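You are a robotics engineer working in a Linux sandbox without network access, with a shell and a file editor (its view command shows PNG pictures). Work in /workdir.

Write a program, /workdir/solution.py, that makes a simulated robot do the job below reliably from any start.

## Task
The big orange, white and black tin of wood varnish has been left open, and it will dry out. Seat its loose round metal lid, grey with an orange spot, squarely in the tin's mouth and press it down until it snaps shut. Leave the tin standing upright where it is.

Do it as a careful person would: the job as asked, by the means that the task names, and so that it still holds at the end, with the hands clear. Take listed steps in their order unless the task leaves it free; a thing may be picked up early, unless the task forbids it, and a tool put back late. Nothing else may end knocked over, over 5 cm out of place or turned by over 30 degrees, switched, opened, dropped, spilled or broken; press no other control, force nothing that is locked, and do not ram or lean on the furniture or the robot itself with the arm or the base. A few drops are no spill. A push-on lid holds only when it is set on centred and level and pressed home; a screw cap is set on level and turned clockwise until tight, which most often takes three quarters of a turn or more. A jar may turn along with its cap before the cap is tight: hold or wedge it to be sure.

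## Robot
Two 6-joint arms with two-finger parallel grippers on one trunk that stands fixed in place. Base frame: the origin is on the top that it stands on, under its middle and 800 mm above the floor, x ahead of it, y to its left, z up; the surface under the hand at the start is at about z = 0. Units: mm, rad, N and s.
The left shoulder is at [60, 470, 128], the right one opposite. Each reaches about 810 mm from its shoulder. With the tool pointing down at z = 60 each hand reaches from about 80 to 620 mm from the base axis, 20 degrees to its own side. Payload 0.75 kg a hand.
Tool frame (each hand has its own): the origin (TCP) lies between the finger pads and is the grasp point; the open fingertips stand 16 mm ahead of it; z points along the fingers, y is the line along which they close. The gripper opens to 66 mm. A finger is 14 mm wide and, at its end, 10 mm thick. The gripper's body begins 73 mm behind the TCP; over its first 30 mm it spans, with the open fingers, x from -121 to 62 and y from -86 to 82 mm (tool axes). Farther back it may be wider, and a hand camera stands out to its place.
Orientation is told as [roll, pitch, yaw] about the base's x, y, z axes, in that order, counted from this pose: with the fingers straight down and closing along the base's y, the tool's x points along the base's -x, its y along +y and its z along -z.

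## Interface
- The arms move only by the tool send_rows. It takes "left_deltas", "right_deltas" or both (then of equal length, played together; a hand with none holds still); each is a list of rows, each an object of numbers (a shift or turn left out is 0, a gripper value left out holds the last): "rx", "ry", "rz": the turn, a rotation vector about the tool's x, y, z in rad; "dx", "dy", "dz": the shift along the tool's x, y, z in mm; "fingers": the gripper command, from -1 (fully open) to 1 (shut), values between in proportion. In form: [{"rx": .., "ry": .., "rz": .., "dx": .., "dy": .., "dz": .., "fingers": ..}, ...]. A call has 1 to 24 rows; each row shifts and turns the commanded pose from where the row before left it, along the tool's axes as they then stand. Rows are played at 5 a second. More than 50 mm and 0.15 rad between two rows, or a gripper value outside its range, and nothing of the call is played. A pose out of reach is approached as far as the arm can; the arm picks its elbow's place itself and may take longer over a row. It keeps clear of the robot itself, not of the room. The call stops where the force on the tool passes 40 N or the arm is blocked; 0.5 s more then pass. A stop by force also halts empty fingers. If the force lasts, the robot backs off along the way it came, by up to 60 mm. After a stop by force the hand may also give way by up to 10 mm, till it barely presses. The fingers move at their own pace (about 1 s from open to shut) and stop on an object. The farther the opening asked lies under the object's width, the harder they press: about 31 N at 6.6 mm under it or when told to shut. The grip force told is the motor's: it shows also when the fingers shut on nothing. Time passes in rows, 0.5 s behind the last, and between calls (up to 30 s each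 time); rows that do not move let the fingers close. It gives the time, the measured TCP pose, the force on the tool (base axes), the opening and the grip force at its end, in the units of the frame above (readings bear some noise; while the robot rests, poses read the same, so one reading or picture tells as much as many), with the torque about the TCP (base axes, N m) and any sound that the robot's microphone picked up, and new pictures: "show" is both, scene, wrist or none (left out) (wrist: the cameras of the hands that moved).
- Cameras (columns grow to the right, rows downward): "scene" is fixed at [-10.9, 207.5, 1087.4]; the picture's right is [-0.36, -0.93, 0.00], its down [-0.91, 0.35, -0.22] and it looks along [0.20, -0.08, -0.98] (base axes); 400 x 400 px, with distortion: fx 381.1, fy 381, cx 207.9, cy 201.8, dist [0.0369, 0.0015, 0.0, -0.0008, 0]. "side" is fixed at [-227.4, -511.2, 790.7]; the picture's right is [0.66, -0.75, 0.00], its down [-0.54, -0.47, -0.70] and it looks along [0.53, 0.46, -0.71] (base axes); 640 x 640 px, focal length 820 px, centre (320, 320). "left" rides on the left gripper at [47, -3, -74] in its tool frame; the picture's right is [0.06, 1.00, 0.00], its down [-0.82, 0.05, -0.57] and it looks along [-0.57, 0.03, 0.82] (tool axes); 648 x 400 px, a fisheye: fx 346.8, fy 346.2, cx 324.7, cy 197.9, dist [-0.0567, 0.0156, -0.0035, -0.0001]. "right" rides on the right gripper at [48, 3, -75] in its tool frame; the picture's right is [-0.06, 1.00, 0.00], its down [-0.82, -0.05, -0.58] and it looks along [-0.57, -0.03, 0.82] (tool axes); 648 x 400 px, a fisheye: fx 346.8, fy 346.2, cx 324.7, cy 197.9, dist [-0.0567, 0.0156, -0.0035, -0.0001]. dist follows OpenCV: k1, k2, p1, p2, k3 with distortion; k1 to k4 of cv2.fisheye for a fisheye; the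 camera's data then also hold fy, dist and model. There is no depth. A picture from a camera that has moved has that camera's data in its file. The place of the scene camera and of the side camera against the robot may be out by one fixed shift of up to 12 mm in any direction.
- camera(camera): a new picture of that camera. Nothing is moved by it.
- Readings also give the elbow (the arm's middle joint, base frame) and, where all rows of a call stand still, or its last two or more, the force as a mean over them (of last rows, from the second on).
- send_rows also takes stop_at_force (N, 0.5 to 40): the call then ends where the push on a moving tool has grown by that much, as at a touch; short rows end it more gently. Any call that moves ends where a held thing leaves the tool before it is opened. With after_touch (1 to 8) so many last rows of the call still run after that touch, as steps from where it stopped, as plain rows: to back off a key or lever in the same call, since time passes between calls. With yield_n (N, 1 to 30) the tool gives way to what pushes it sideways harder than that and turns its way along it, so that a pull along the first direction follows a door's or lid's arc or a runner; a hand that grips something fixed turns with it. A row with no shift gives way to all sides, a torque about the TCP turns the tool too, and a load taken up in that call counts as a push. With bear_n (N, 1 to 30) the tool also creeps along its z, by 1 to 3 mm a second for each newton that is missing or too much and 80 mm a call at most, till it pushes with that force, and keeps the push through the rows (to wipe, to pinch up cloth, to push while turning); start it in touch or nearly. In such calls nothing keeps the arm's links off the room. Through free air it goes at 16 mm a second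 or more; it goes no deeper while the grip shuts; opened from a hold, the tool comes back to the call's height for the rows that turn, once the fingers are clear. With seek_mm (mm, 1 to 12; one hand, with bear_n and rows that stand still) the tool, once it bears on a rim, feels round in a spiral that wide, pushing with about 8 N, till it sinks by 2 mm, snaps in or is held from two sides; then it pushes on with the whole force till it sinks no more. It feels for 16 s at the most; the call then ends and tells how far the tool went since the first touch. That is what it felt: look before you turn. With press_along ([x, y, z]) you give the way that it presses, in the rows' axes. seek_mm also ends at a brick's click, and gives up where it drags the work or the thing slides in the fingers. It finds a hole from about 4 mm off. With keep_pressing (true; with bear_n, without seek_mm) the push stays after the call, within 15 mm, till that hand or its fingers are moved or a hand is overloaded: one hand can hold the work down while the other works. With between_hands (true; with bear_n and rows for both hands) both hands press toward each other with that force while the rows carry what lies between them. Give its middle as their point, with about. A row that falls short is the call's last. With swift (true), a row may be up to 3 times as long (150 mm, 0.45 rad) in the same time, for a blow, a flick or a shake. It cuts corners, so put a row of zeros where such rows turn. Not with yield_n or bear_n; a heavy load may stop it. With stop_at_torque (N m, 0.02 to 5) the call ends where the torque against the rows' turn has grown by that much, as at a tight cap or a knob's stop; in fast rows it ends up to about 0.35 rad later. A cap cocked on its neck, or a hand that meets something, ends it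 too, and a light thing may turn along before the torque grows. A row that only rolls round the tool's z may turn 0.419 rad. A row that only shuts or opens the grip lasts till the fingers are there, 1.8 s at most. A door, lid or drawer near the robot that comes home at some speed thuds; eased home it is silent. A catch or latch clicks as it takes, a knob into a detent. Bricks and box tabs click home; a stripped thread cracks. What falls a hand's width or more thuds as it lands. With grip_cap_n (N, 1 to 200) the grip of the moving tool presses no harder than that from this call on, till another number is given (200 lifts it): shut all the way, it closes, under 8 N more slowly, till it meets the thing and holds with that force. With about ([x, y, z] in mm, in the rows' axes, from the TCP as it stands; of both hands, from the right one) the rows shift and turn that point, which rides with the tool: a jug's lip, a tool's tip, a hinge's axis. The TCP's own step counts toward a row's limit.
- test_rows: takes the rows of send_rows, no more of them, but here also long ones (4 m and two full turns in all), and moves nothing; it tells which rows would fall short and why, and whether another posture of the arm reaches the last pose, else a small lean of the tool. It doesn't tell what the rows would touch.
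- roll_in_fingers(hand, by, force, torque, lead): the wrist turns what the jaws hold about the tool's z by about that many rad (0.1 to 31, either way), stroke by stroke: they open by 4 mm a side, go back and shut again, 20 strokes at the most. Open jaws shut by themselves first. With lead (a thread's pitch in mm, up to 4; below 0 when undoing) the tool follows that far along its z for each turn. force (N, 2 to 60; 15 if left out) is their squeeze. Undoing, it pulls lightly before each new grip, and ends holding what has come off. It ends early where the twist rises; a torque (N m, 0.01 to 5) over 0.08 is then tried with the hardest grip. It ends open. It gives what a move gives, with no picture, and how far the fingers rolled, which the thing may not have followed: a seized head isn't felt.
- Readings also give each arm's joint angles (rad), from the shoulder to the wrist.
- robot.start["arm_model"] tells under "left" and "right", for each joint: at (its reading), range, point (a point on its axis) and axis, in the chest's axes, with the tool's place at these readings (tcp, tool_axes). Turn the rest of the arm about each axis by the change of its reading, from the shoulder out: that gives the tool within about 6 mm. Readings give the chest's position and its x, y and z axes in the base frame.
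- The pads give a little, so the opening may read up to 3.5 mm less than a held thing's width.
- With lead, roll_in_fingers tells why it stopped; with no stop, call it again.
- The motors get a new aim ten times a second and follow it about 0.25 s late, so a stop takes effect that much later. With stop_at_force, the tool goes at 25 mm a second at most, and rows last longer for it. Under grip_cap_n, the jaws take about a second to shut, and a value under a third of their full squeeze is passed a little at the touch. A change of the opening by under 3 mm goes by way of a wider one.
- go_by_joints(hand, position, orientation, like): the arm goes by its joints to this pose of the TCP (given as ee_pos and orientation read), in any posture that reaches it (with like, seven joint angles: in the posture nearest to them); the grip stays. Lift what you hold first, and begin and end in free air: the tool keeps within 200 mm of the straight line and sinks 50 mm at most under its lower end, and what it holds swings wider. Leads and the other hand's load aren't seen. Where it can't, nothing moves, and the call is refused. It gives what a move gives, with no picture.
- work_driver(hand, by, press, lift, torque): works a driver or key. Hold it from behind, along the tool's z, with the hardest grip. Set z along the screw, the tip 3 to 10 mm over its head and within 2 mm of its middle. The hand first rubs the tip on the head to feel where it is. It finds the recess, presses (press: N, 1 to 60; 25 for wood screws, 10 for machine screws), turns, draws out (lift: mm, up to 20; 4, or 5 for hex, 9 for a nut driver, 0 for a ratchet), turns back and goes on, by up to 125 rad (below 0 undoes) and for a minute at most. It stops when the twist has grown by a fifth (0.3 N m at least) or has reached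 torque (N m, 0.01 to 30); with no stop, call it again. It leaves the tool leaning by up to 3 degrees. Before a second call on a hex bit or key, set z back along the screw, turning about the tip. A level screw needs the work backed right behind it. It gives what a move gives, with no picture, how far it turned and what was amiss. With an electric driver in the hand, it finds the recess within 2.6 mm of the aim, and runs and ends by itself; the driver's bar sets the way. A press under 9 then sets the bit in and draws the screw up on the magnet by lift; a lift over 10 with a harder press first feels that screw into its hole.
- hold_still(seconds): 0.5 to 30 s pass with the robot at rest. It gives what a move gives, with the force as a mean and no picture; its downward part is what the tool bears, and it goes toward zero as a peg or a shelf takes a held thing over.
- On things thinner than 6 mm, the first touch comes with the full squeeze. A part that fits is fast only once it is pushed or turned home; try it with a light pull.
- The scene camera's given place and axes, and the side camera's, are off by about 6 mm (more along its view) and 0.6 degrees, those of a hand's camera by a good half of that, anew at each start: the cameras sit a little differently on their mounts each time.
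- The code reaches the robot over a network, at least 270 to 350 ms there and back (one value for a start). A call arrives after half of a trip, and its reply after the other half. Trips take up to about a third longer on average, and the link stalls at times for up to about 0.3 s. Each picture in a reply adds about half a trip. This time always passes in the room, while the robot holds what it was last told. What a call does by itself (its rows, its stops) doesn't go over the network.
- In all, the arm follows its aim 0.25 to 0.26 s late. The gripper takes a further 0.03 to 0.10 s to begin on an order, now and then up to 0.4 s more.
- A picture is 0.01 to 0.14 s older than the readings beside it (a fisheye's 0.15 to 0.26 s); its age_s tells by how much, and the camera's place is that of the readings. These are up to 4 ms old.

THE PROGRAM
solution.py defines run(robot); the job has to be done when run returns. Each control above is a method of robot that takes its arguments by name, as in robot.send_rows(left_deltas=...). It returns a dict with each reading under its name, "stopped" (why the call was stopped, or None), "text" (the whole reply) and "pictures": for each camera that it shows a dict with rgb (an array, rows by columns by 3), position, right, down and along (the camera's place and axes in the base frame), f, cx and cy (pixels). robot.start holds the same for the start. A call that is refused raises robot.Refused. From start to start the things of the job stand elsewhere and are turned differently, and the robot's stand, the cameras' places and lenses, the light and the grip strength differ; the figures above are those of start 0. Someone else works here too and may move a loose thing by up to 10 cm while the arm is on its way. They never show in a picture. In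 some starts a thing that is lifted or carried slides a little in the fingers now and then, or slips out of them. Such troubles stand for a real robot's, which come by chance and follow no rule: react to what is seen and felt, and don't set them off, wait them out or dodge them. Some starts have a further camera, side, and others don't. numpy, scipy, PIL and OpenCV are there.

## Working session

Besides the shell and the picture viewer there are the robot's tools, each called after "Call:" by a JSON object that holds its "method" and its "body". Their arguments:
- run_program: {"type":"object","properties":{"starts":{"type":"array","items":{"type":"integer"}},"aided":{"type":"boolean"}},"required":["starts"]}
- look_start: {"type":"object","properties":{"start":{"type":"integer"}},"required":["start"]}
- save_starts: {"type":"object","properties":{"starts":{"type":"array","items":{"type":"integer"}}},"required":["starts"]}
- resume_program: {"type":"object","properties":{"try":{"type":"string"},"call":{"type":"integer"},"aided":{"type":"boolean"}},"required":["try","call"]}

Start 0 reads:
time_s: 0.0
left_ee_pos: [395.8, 469.7, 204.1]
left_orientation: [0.002, 0.011, 0.0]
left_ft_force: [0.2, -0.3, 1.0]
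left_torque: [0.0, 0.02, -0.04]
left_opening: 66.1
left_finger_force: 0.2
left_joint angles: [0.002, -0.068, 0.0, 1.73, -0.002, 1.491, 0.002]
left_elbow: [98.7, 471.3, 432.9]
right_ee_pos: [279.3, -351.2, 337.4]
right_orientation: [-0.004, 0.005, -0.002]
right_ft_force: [-0.5, 0.3, 0.1]
right_torque: [-0.04, -0.03, -0.04]
right_opening: 66.1
right_finger_force: 0.1
right_joint angles: [0.497, -0.295, 0.0, 1.51, 0.0, 1.934, 0.497]
right_elbow: [33.9, -484.3, 432.1]
chest position: [-0.0, -0.1, 128.1]
chest axes: [[1.0, -0.0004, 0.0], [0.0004, 1.0, 0.0], [0.0, 0.0, 1.0]]
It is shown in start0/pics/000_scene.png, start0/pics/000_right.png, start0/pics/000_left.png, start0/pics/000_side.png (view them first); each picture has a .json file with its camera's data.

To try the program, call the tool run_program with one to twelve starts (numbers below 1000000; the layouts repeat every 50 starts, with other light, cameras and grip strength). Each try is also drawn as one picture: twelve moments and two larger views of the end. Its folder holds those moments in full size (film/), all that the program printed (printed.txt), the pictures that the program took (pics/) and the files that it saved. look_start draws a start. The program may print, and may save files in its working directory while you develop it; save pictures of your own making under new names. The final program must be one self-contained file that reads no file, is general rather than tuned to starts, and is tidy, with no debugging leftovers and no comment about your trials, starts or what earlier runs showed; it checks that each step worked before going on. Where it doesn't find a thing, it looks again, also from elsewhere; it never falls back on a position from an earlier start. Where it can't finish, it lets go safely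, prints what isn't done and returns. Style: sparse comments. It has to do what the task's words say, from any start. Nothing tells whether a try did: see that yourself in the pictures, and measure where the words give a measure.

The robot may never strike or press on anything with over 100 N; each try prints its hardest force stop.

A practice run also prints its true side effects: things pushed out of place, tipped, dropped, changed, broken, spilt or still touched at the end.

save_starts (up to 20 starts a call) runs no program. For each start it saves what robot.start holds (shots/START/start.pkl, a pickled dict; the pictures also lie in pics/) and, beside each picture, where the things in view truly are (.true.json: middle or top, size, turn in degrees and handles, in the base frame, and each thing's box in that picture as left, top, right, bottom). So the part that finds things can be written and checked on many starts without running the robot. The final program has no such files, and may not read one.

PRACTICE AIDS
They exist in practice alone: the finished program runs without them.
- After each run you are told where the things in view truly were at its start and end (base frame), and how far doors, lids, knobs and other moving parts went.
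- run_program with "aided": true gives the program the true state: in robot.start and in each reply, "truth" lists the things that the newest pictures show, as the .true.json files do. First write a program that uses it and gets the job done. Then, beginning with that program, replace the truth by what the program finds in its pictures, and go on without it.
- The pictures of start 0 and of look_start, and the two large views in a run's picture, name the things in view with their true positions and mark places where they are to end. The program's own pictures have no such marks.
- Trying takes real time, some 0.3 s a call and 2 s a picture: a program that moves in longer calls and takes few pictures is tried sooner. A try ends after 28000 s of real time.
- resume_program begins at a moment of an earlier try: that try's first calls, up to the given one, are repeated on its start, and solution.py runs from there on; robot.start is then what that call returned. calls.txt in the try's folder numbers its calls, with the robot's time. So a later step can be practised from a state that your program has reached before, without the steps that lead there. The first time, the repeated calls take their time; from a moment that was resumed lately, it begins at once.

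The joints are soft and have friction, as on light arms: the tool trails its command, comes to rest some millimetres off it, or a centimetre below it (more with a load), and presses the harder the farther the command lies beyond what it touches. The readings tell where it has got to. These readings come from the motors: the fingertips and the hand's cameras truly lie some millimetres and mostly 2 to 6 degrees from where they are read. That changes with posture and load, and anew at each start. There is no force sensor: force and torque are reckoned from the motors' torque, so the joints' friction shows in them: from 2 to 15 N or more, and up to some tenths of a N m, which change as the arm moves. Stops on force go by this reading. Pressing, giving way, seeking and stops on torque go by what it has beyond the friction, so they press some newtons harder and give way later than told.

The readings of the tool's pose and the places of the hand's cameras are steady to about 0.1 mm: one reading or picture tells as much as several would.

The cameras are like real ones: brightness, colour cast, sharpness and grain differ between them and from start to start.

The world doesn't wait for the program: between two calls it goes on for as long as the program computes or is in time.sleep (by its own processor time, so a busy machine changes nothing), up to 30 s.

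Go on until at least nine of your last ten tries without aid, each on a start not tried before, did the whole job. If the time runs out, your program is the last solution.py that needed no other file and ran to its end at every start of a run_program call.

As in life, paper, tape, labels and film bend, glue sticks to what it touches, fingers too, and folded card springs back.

```bash
cd /workdir; ls -laR . | head -50; cat start0/pics/*.json; nproc; free -g; python3 -V; pip list 2>/dev/null
```

```text
.:
total 16
drwxr-xr-x  4 agent agent 4096 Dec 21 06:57 .
drwxr-xr-x 22 root  root  4096 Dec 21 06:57 ..
drwxr-xr-x  2 agent agent 4096 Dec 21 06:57 pics
drwxr-xr-x  3 agent agent 4096 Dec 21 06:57 start0

./pics:
total 8
drwxr-xr-x 2 agent agent 4096 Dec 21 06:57 .
drwxr-xr-x 4 agent agent 4096 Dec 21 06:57 ..

./start0:
total 12
drwxr-xr-x 3 agent agent 4096 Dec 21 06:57 .
drwxr-xr-x 4 agent agent 4096 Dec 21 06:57 ..
drwxr-xr-x 2 agent agent 4096 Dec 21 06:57 pics

./start0/pics:
total 1540
drwxr-xr-x 2 agent agent   4096 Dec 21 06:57 .
drwxr-xr-x 3 agent agent   4096 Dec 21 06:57 ..
-rw-r--r-- 1 agent agent    272 Jan  1  1970 000_left.json
-rw-r--r-- 1 agent agent 343497 Jan  1  1970 000_left.png
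-rw-r--r-- 1 agent agent    275 Jan  1  1970 000_right.json
-rw-r--r-- 1 agent agent 339967 Jan  1  1970 000_right.png
-rw-r--r-- 1 agent agent    271 Jan  1  1970 000_scene.json
-rw-r--r-- 1 agent agent 250442 Jan  1  1970 000_scene.png
-rw-r--r-- 1 agent agent    196 Jan  1  1970 000_side.json
-rw-r--r-- 1 agent agent 610571 Jan  1  1970 000_side.png
{"position": [349.8, 467.7, 278.1], "right": [-0.0614, 0.9981, 0.0037], "down": [0.8225, 0.0485, 0.5666], "along": [0.5654, 0.0378, -0.824], "f": 346.8, "cx": 324.7, "cy": 197.9, "fy": 346.2, "dist": [-0.0567, 0.0156, -0.0035, -0.0001], "model": "fisheye", "age_s": 0.195}{"position": [232.5, -348.4, 410.6], "right": [0.0605, 0.9982, -0.0016], "down": [0.8187, -0.0486, 0.5721], "along": [0.571, -0.0358, -0.8201], "f": 346.8, "cx": 324.7, "cy": 197.9, "fy": 346.2, "dist": [-0.0567, 0.0156, -0.0035, -0.0001], "model": "fisheye", "age_s": 0.189}{"position": [-10.9, 207.5, 1087.4], "right": [-0.3619, -0.9322, 0.0], "down": [-0.9095, 0.353, -0.2196], "along": [0.2047, -0.0795, -0.9756], "f": 381.1, "cx": 207.9, "cy": 201.8, "fy": 381.0, "dist": [0.0369, 0.0015, 0.0, -0.0008, 0], "model": "radial", "age_s": 0.043}{"position": [-227.4, -511.2, 790.7], "right": [0.6567, -0.7541, 0.0], "down": [-0.535, -0.4659, -0.7048], "along": [0.5315, 0.4628, -0.7095], "f": 820.0, "cx": 320.0, "cy": 320.0, "age_s": 0.039}2
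               total        used        free      shared  buff/cache   available
Mem:               3           0           3           0           0           3
Swap:              0           0           0
Python 3.13.15
```

View /workdir/start0/pics/000_scene.png

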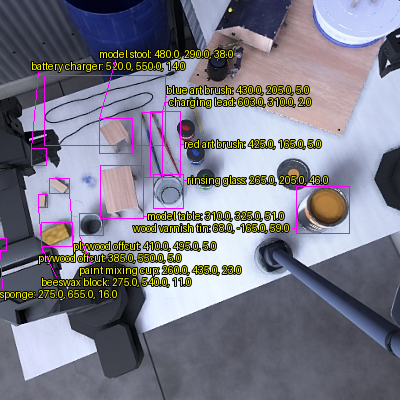

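View /workdir/start0/pics/000_side.png

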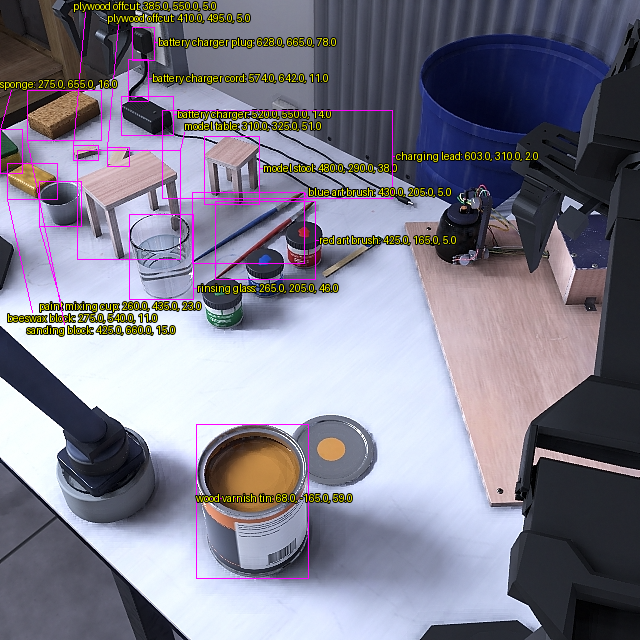

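View /workdir/start0/pics/000_left.png

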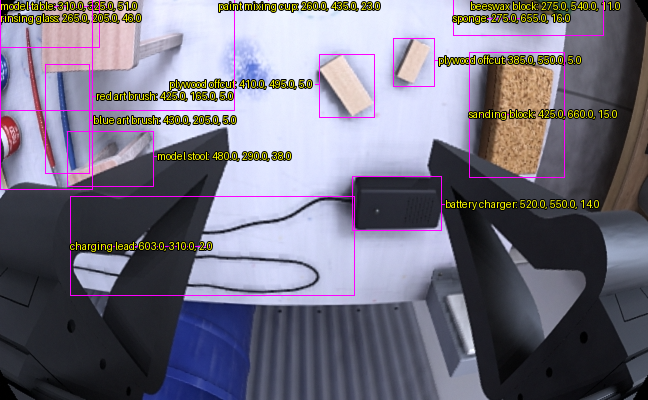

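View /workdir/start0/pics/000_right.png

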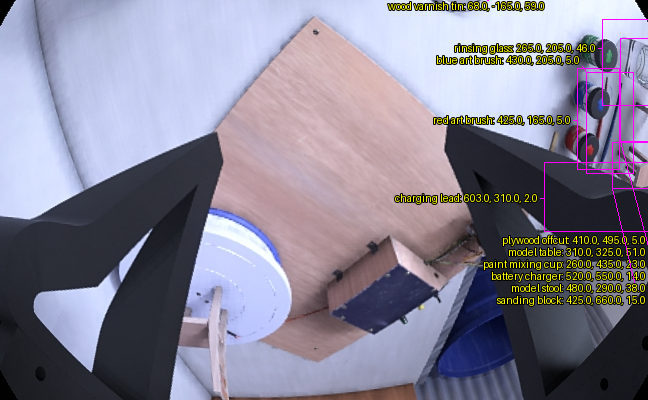

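Call:
{"method": "save_starts", "body": {"starts": [0,1,2,3,4,5,6,7,8,9,10,11,12,13,14,15,16,17,18,19]}}

```text
shots/0: start.pkl, pics/000_scene.true.json, pics/000_right.true.json, pics/000_left.true.json, pics/000_side.true.json
shots/1: start.pkl, pics/000_scene.true.json, pics/000_right.true.json, pics/000_left.true.json, pics/000_side.true.json
shots/2: start.pkl, pics/000_scene.true.json, pics/000_right.true.json, pics/000_left.true.json, pics/000_side.true.json
shots/3: start.pkl, pics/000_scene.true.json, pics/000_right.true.json, pics/000_left.true.json, pics/000_side.true.json
shots/4: start.pkl, pics/000_scene.true.json, pics/000_right.true.json, pics/000_left.true.json, pics/000_side.true.json
shots/5: start.pkl, pics/000_scene.true.json, pics/000_right.true.json, pics/000_left.true.json, pics/000_side.true.json
shots/6: start.pkl, pics/000_scene.true.json, pics/000_right.true.json, pics/000_left.true.json, pics/000_side.true.json
shots/7: start.pkl, pics/000_scene.true.json, pics/000_right.true.json, pics/000_left.true.json, pics/000_side.true.json
shots/8: start.pkl, pics/000_scene.true.json, pics/000_right.true.json, pics/000_left.true.json, pics/000_side.true.json
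shots/9: start.pkl, pics/000_scene.true.json, pics/000_right.true.json, pics/000_left.true.json, pics/000_side.true.json
shots/10: start.pkl, pics/000_scene.true.json, pics/000_right.true.json, pics/000_left.true.json, pics/000_side.true.json
shots/11: start.pkl, pics/000_scene.true.json, pics/000_right.true.json, pics/000_left.true.json, pics/000_side.true.json
shots/12: start.pkl, pics/000_scene.true.json, pics/000_right.true.json, pics/000_left.true.json, pics/000_side.true.json
shots/13: start.pkl, pics/000_scene.true.json, pics/000_right.true.json, pics/000_left.true.json, pics/000_side.true.json
shots/14: start.pkl, pics/000_scene.true.json, pics/000_right.true.json, pics/000_left.true.json, pics/000_side.true.json
shots/15: start.pkl, pics/000_scene.true.json, pics/000_right.true.json, pics/000_left.true.json, pics/000_side.true.json
shots/16: start.pkl, pics/000_scene.true.json, pics/000_right.true.json, pics/000_left.true.json, pics/000_side.true.json
shots/17: start.pkl, pics/000_scene.true.json, pics/000_right.true.json, pics/000_left.true.json, pics/000_side.true.json
shots/18: start.pkl, pics/000_scene.true.json, pics/000_right.true.json, pics/000_left.true.json, pics/000_side.true.json
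shots/19: start.pkl, pics/000_scene.true.json, pics/000_right.true.json, pics/000_left.true.json, pics/000_side.true.json
```

Call:
{"method": "save_starts", "body": {"starts": [20,21,22,23,24,25,26,27,28,29,30,31,32,33,34,35,36,37,38,39]}}

```text
shots/20: start.pkl, pics/000_scene.true.json, pics/000_right.true.json, pics/000_left.true.json, pics/000_side.true.json
shots/21: start.pkl, pics/000_scene.true.json, pics/000_right.true.json, pics/000_left.true.json, pics/000_side.true.json
shots/22: start.pkl, pics/000_scene.true.json, pics/000_right.true.json, pics/000_left.true.json, pics/000_side.true.json
shots/23: start.pkl, pics/000_scene.true.json, pics/000_right.true.json, pics/000_left.true.json, pics/000_side.true.json
shots/24: start.pkl, pics/000_scene.true.json, pics/000_right.true.json, pics/000_left.true.json, pics/000_side.true.json
shots/25: start.pkl, pics/000_scene.true.json, pics/000_right.true.json, pics/000_left.true.json, pics/000_side.true.json
shots/26: start.pkl, pics/000_scene.true.json, pics/000_right.true.json, pics/000_left.true.json, pics/000_side.true.json
shots/27: start.pkl, pics/000_scene.true.json, pics/000_right.true.json, pics/000_left.true.json, pics/000_side.true.json
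shots/28: start.pkl, pics/000_scene.true.json, pics/000_right.true.json, pics/000_left.true.json, pics/000_side.true.json
shots/29: start.pkl, pics/000_scene.true.json, pics/000_right.true.json, pics/000_left.true.json, pics/000_side.true.json
shots/30: start.pkl, pics/000_scene.true.json, pics/000_right.true.json, pics/000_left.true.json
shots/31: start.pkl, pics/000_scene.true.json, pics/000_right.true.json, pics/000_left.true.json, pics/000_side.true.json
shots/32: start.pkl, pics/000_scene.true.json, pics/000_right.true.json, pics/000_left.true.json, pics/000_side.true.json
shots/33: start.pkl, pics/000_scene.true.json, pics/000_right.true.json, pics/000_left.true.json, pics/000_side.true.json
shots/34: start.pkl, pics/000_scene.true.json, pics/000_right.true.json, pics/000_left.true.json, pics/000_side.true.json
shots/35: start.pkl, pics/000_scene.true.json, pics/000_right.true.json, pics/000_left.true.json, pics/000_side.true.json
shots/36: start.pkl, pics/000_scene.true.json, pics/000_right.true.json, pics/000_left.true.json, pics/000_side.true.json
shots/37: start.pkl, pics/000_scene.true.json, pics/000_right.true.json, pics/000_left.true.json, pics/000_side.true.json
shots/38: start.pkl, pics/000_scene.true.json, pics/000_right.true.json, pics/000_left.true.json, pics/000_side.true.json
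shots/39: start.pkl, pics/000_scene.true.json, pics/000_right.true.json, pics/000_left.true.json, pics/000_side.true.json
```

```bash
cd /workdir; ls shots/0/pics; cat shots/0/pics/000_side.true.json; echo; python3 -c "
import pickle
s=pickle.load(open('shots/0/start.pkl','rb'))
for k,v in s.items():
    if k=='pictures':
        for c,p in v.items(): print(c,{a:(b if a!='rgb' else b.shape) for a,b in p.items()})
    else: print(k,':',v)
"; python3 -c "
import numpy, scipy, cv2, PIL; print(numpy.__version__, scipy.__version__, cv2.__version__, PIL.__version__)"; python3 -c "import matplotlib"; python3 -c "import torch"; python3 -c "import sklearn"
```

```text
000_left.json
000_left.png
000_left.true.json
000_right.json
000_right.png
000_right.true.json
000_scene.json
000_scene.png
000_scene.true.json
000_side.json
000_side.png
000_side.true.json
{"time_s": 0.0, "things": [{"name": "wood varnish tin", "centre": [68.0, -165.0, 59.0], "size": [106.0, 106.0, 117.0], "yaw": -134.0, "tilt": 0, "foot_top_z": [0.0, 117.0], "box": [196, 424, 308, 578]}, {"name": "plywood offcut", "centre": [410.0, 495.0, 5.0], "size": [50.0, 22.0, 10.0], "yaw": -145.0, "tilt": 0, "foot_top_z": [0.0, 10.0], "box": [107, 147, 129, 166]}, {"name": "model table", "centre": [310.0, 325.0, 51.0], "size": [118.0, 82.0, 101.0], "yaw": 172.0, "tilt": 0, "foot_top_z": [0.0, 101.0], "box": [77, 150, 180, 259]}, {"name": "plywood offcut", "centre": [385.0, 550.0, 5.0], "size": [36.0, 16.0, 10.0], "yaw": 160.0, "tilt": 0, "foot_top_z": [0.0, 10.0], "box": [73, 145, 98, 160]}, {"name": "paint mixing cup", "centre": [260.0, 435.0, 23.0], "size": [61.0, 59.0, 46.0], "yaw": 180.0, "tilt": 0, "foot_top_z": [0.0, 46.0], "box": [39, 181, 81, 226]}, {"name": "beeswax block", "centre": [275.0, 540.0, 11.0], "size":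 [70.0, 45.0, 22.0], "yaw": -85.0, "tilt": 0, "foot_top_z": [0.0, 22.0], "box": [7, 163, 57, 199]}, {"name": "battery charger", "centre": [520.0, 550.0, 14.0], "size": [85.0, 46.0, 28.0], "yaw": -90.0, "tilt": 0, "foot_top_z": [0.0, 28.0], "box": [121, 96, 173, 135]}, {"name": "model stool", "centre": [480.0, 290.0, 38.0], "size": [62.0, 62.0, 75.0], "yaw": -168.0, "tilt": 0, "foot_top_z": [0.0, 75.0], "box": [204, 136, 259, 204]}, {"name": "sanding block", "centre": [425.0, 660.0, 15.0], "size": [110.0, 62.0, 30.0], "yaw": -176.0, "tilt": 0, "foot_top_z": [0.0, 30.0], "box": [27, 90, 101, 140]}, {"name": "sponge", "centre": [275.0, 655.0, 16.0], "corners": [[297.0, 606.0, 3.0], [313.0, 694.0, 3.0], [254.0, 704.0, 17.0], [238.0, 616.0, 29.0]], "top_z": 32.0, "box": [0, 129, 22, 173]}, {"name": "battery charger cord", "centre": [574.0, 642.0, 11.0], "corners": [[520.0, 592.0, 12.0], [618.0, 664.0, 34.0], [615.0, 666.0, 13.0], [520.0, 592.0, 12.0]], "top_z": 48.0, "box": [128, 59, 148, 101]}, {"name": "battery charger plug", "centre": [628.0, 665.0, 78.0], "size": [36.0, 40.0, 43.0], "yaw": -90.0, "tilt": 90, "foot_top_z": [58.0, 98.0], "box": [132, 27, 154, 60]}, {"name": "charging lead", "centre": [603.0, 310.0, 2.0], "corners": [[635.0, 91.0, 4.0], [635.0, 91.0, 4.0], [638.0, 471.0, 2.0], [520.0, 507.0, 11.0]], "top_z": 11.0, "box": [162, 110, 392, 198]}, {"name": "blue art brush", "centre": [430.0, 205.0, 5.0], "size": [225.0, 9.0, 10.0], "yaw": -3.0, "tilt": 0, "foot_top_z": [0.0, 10.0], "box": [192, 192, 304, 263]}, {"name": "rinsing glass", "centre": [265.0, 205.0, 46.0], "size": [80.0, 78.0, 92.0], "yaw": 180.0, "tilt": 0, "foot_top_z": [0.0, 92.0], "box": [129, 214, 193, 299]}, {"name": "red art brush", "centre": [425.0, 165.0, 5.0], "size": [225.0, 9.0, 10.0], "yaw":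 3.0, "tilt": 0, "foot_top_z": [0.0, 10.0], "box": [215, 201, 315, 279]}]}
stopped : None
text : time_s: 0.0
left_ee_pos: [395.8, 469.7, 204.1]
left_orientation: [0.002, 0.011, 0.0]
left_ft_force: [0.2, -0.3, 1.0]
left_torque: [0.0, 0.02, -0.04]
left_opening: 66.1
left_finger_force: 0.2
left_joint angles: [0.002, -0.068, 0.0, 1.73, -0.002, 1.491, 0.002]
left_elbow: [98.7, 471.3, 432.9]
right_ee_pos: [279.3, -351.2, 337.4]
right_orientation: [-0.004, 0.005, -0.002]
right_ft_force: [-0.5, 0.3, 0.1]
right_torque: [-0.04, -0.03, -0.04]
right_opening: 66.1
right_finger_force: 0.1
right_joint angles: [0.497, -0.295, 0.0, 1.51, 0.0, 1.934, 0.497]
right_elbow: [33.9, -484.3, 432.1]
chest position: [-0.0, -0.1, 128.1]
chest axes: [[1.0, -0.0004, 0.0], [0.0004, 1.0, 0.0], [0.0, 0.0, 1.0]]
time_s : 0.0
left_ee_pos : [395.8, 469.7, 204.1]
left_orientation : [0.002, 0.011, 0.0]
left_ft_force : [0.2, -0.3, 1.0]
left_torque : [0.0, 0.02, -0.04]
left_opening : 66.1
left_finger_force : 0.2
left_joint angles : [0.002, -0.068, 0.0, 1.73, -0.002, 1.491, 0.002]
left_elbow : [98.7, 471.3, 432.9]
right_ee_pos : [279.3, -351.2, 337.4]
right_orientation : [-0.004, 0.005, -0.002]
right_ft_force : [-0.5, 0.3, 0.1]
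right_torque : [-0.04, -0.03, -0.04]
right_opening : 66.1
right_finger_force : 0.1
right_joint angles : [0.497, -0.295, 0.0, 1.51, 0.0, 1.934, 0.497]
right_elbow : [33.9, -484.3, 432.1]
chest position : [-0.0, -0.1, 128.1]
chest axes : [[1.0, -0.0004, 0.0], [0.0004, 1.0, 0.0], [0.0, 0.0, 1.0]]
scene {'position': array([ -10.9,  207.5, 1087.4]), 'right': array([-0.3619, -0.9322,  0.    ]), 'down': array([-0.9095,  0.353 , -0.2196]), 'along': array([ 0.2047, -0.0795, -0.9756]), 'f': 381.1, 'cx': 207.9, 'cy': 201.8, 'fy': 381.0, 'dist': array([ 0.0369,  0.0015,  0.    , -0.0008,  0.    ]), 'model': 'radial', 'age_s': 0.043, 'rgb': (400, 400, 3)}
right {'position': array([ 232.5, -348.4,  410.6]), 'right': array([ 0.0605,  0.9982, -0.0016]), 'down': array([ 0.8187, -0.0486,  0.5721]), 'along': array([ 0.571 , -0.0358, -0.8201]), 'f': 346.8, 'cx': 324.7, 'cy': 197.9, 'fy': 346.2, 'dist': array([-0.0567,  0.0156, -0.0035, -0.0001]), 'model': 'fisheye', 'age_s': 0.189, 'rgb': (400, 648, 3)}
left {'position': array([349.8, 467.7, 278.1]), 'right': array([-0.0614,  0.9981,  0.0037]), 'down': array([0.8225, 0.0485, 0.5666]), 'along': array([ 0.5654,  0.0378, -0.824 ]), 'f': 346.8, 'cx': 324.7, 'cy': 197.9, 'fy': 346.2, 'dist': array([-0.0567,  0.0156, -0.0035, -0.0001]), 'model': 'fisheye', 'age_s': 0.195, 'rgb': (400, 648, 3)}
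side {'position': array([-227.4, -511.2,  790.7]), 'right': array([ 0.6567, -0.7541,  0.    ]), 'down': array([-0.535 , -0.4659, -0.7048]), 'along': array([ 0.5315,  0.4628, -0.7095]), 'f': 820.0, 'cx': 320.0, 'cy': 320.0, 'age_s': 0.039, 'rgb': (640, 640, 3)}
arm_model : {'left': {'at': [0.0014, -0.06737, 0.0, 1.73014, -0.00105, 1.49069, 0.00175], 'range': [[-3.05433, 3.05433], [-1.81514, 1.22173], [0.0, 0.0], [0.03491, 3.10669], [-3.05433, 3.05433], [-1.8326, 2.19911], [-3.05433, 3.05433]], 'point': [[60.0, 470.0, -48.0], [60.0, 470.0, 0.0], [60.0, 470.0, 0.0], [99.2, 469.9, 303.4], [298.4, 469.7, 285.0], [397.9, 469.5, 275.8], [396.7, 469.6, 171.1]], 'axis': [[0.0, 0.0, -1.0], [0.0015, 1.0, 0.0], [0.0, 0.0, 0.0], [0.0015, 1.0, 0.0], [-0.9958, 0.0015, 0.0919], [0.0016, 1.0, 0.0011], [0.0118, -0.0011, 0.9999]], 'slides': [False, False, False, False, False, False, False], 'tcp': [395.7, 469.7, 76.1], 'tool_axes': [[-0.9999, -0.001, 0.011], [-0.001, 1.0, 0.0011], [-0.011, 0.0011, -0.9999]]}, 'right': {'at': [0.49742, -0.29531, 0.0, 1.50954, -0.00052, 1.93348, 0.49777], 'range': [[-3.05433, 3.05433], [-1.81514, 1.22173], [0.0, 0.0], [0.03491, 3.10669], [-3.05433, 3.05433], [-1.8326, 2.19911], [-3.05433, 3.05433]], 'point': [[60.0, -470.0, -48.0], [60.0, -470.0, 0.0], [60.0, -470.0, 0.0], [33.3, -484.5, 304.4], [198.0, -395.0, 374.2], [280.4, -350.3, 409.1], [279.9, -350.7, 304.3]], 'axis': [[0.0, 0.0, 1.0], [-0.4772, 0.8788, 0.0], [0.0, 0.0, 0.0], [-0.4772, 0.8788, 0.0], [0.8235, 0.4472, 0.349], [-0.4771, 0.8789, -0.0005], [-0.0052, -0.0034, -1.0]], 'slides': [False, False, False, False, False, False, False], 'tcp': [279.4, -351.0, 209.3], 'tool_axes': [[-1.0, 0.0013, 0.0044], [0.0013, 1.0, -0.0034], [-0.0044, -0.0034, -1.0]]}}
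2.3.5 1.16.1 4.12.0 12.3.0Traceback (most recent call last):
  File "<string>", line 1, in <module>
    import matplotlib
ModuleNotFoundError: No module named 'matplotlib'
Traceback (most recent call last):
  File "<string>", line 1, in <module>
    import torch
ModuleNotFoundError: No module named 'torch'
Traceback (most recent call last):
  File "<string>", line 1, in <module>
    import sklearn
ModuleNotFoundError: No module named 'sklearn'
```

Call:
{"method": "save_starts", "body": {"starts": [40,41,42,43,44,45,46,47,48,49,50,51,52,53,54,55,56,57,58,59]}}

```text
shots/40: start.pkl, pics/000_scene.true.json, pics/000_right.true.json, pics/000_left.true.json, pics/000_side.true.json
shots/41: start.pkl, pics/000_scene.true.json, pics/000_right.true.json, pics/000_left.true.json, pics/000_side.true.json
shots/42: start.pkl, pics/000_scene.true.json, pics/000_right.true.json, pics/000_left.true.json, pics/000_side.true.json
shots/43: start.pkl, pics/000_scene.true.json, pics/000_right.true.json, pics/000_left.true.json, pics/000_side.true.json
shots/44: start.pkl, pics/000_scene.true.json, pics/000_right.true.json, pics/000_left.true.json
shots/45: start.pkl, pics/000_scene.true.json, pics/000_right.true.json, pics/000_left.true.json, pics/000_side.true.json
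shots/46: start.pkl, pics/000_scene.true.json, pics/000_right.true.json, pics/000_left.true.json, pics/000_side.true.json
shots/47: start.pkl, pics/000_scene.true.json, pics/000_right.true.json, pics/000_left.true.json, pics/000_side.true.json
shots/48: start.pkl, pics/000_scene.true.json, pics/000_right.true.json, pics/000_left.true.json, pics/000_side.true.json
shots/49: start.pkl, pics/000_scene.true.json, pics/000_right.true.json, pics/000_left.true.json, pics/000_side.true.json
shots/50: start.pkl, pics/000_scene.true.json, pics/000_right.true.json, pics/000_left.true.json, pics/000_side.true.json
shots/51: start.pkl, pics/000_scene.true.json, pics/000_right.true.json, pics/000_left.true.json, pics/000_side.true.json
shots/52: start.pkl, pics/000_scene.true.json, pics/000_right.true.json, pics/000_left.true.json, pics/000_side.true.json
shots/53: start.pkl, pics/000_scene.true.json, pics/000_right.true.json, pics/000_left.true.json, pics/000_side.true.json
shots/54: start.pkl, pics/000_scene.true.json, pics/000_right.true.json, pics/000_left.true.json, pics/000_side.true.json
shots/55: start.pkl, pics/000_scene.true.json, pics/000_right.true.json, pics/000_left.true.json, pics/000_side.true.json
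shots/56: start.pkl, pics/000_scene.true.json, pics/000_right.true.json, pics/000_left.true.json, pics/000_side.true.json
shots/57: start.pkl, pics/000_scene.true.json, pics/000_right.true.json, pics/000_left.true.json, pics/000_side.true.json
shots/58: start.pkl, pics/000_scene.true.json, pics/000_right.true.json, pics/000_left.true.json, pics/000_side.true.json
shots/59: start.pkl, pics/000_scene.true.json, pics/000_right.true.json, pics/000_left.true.json, pics/000_side.true.json
```

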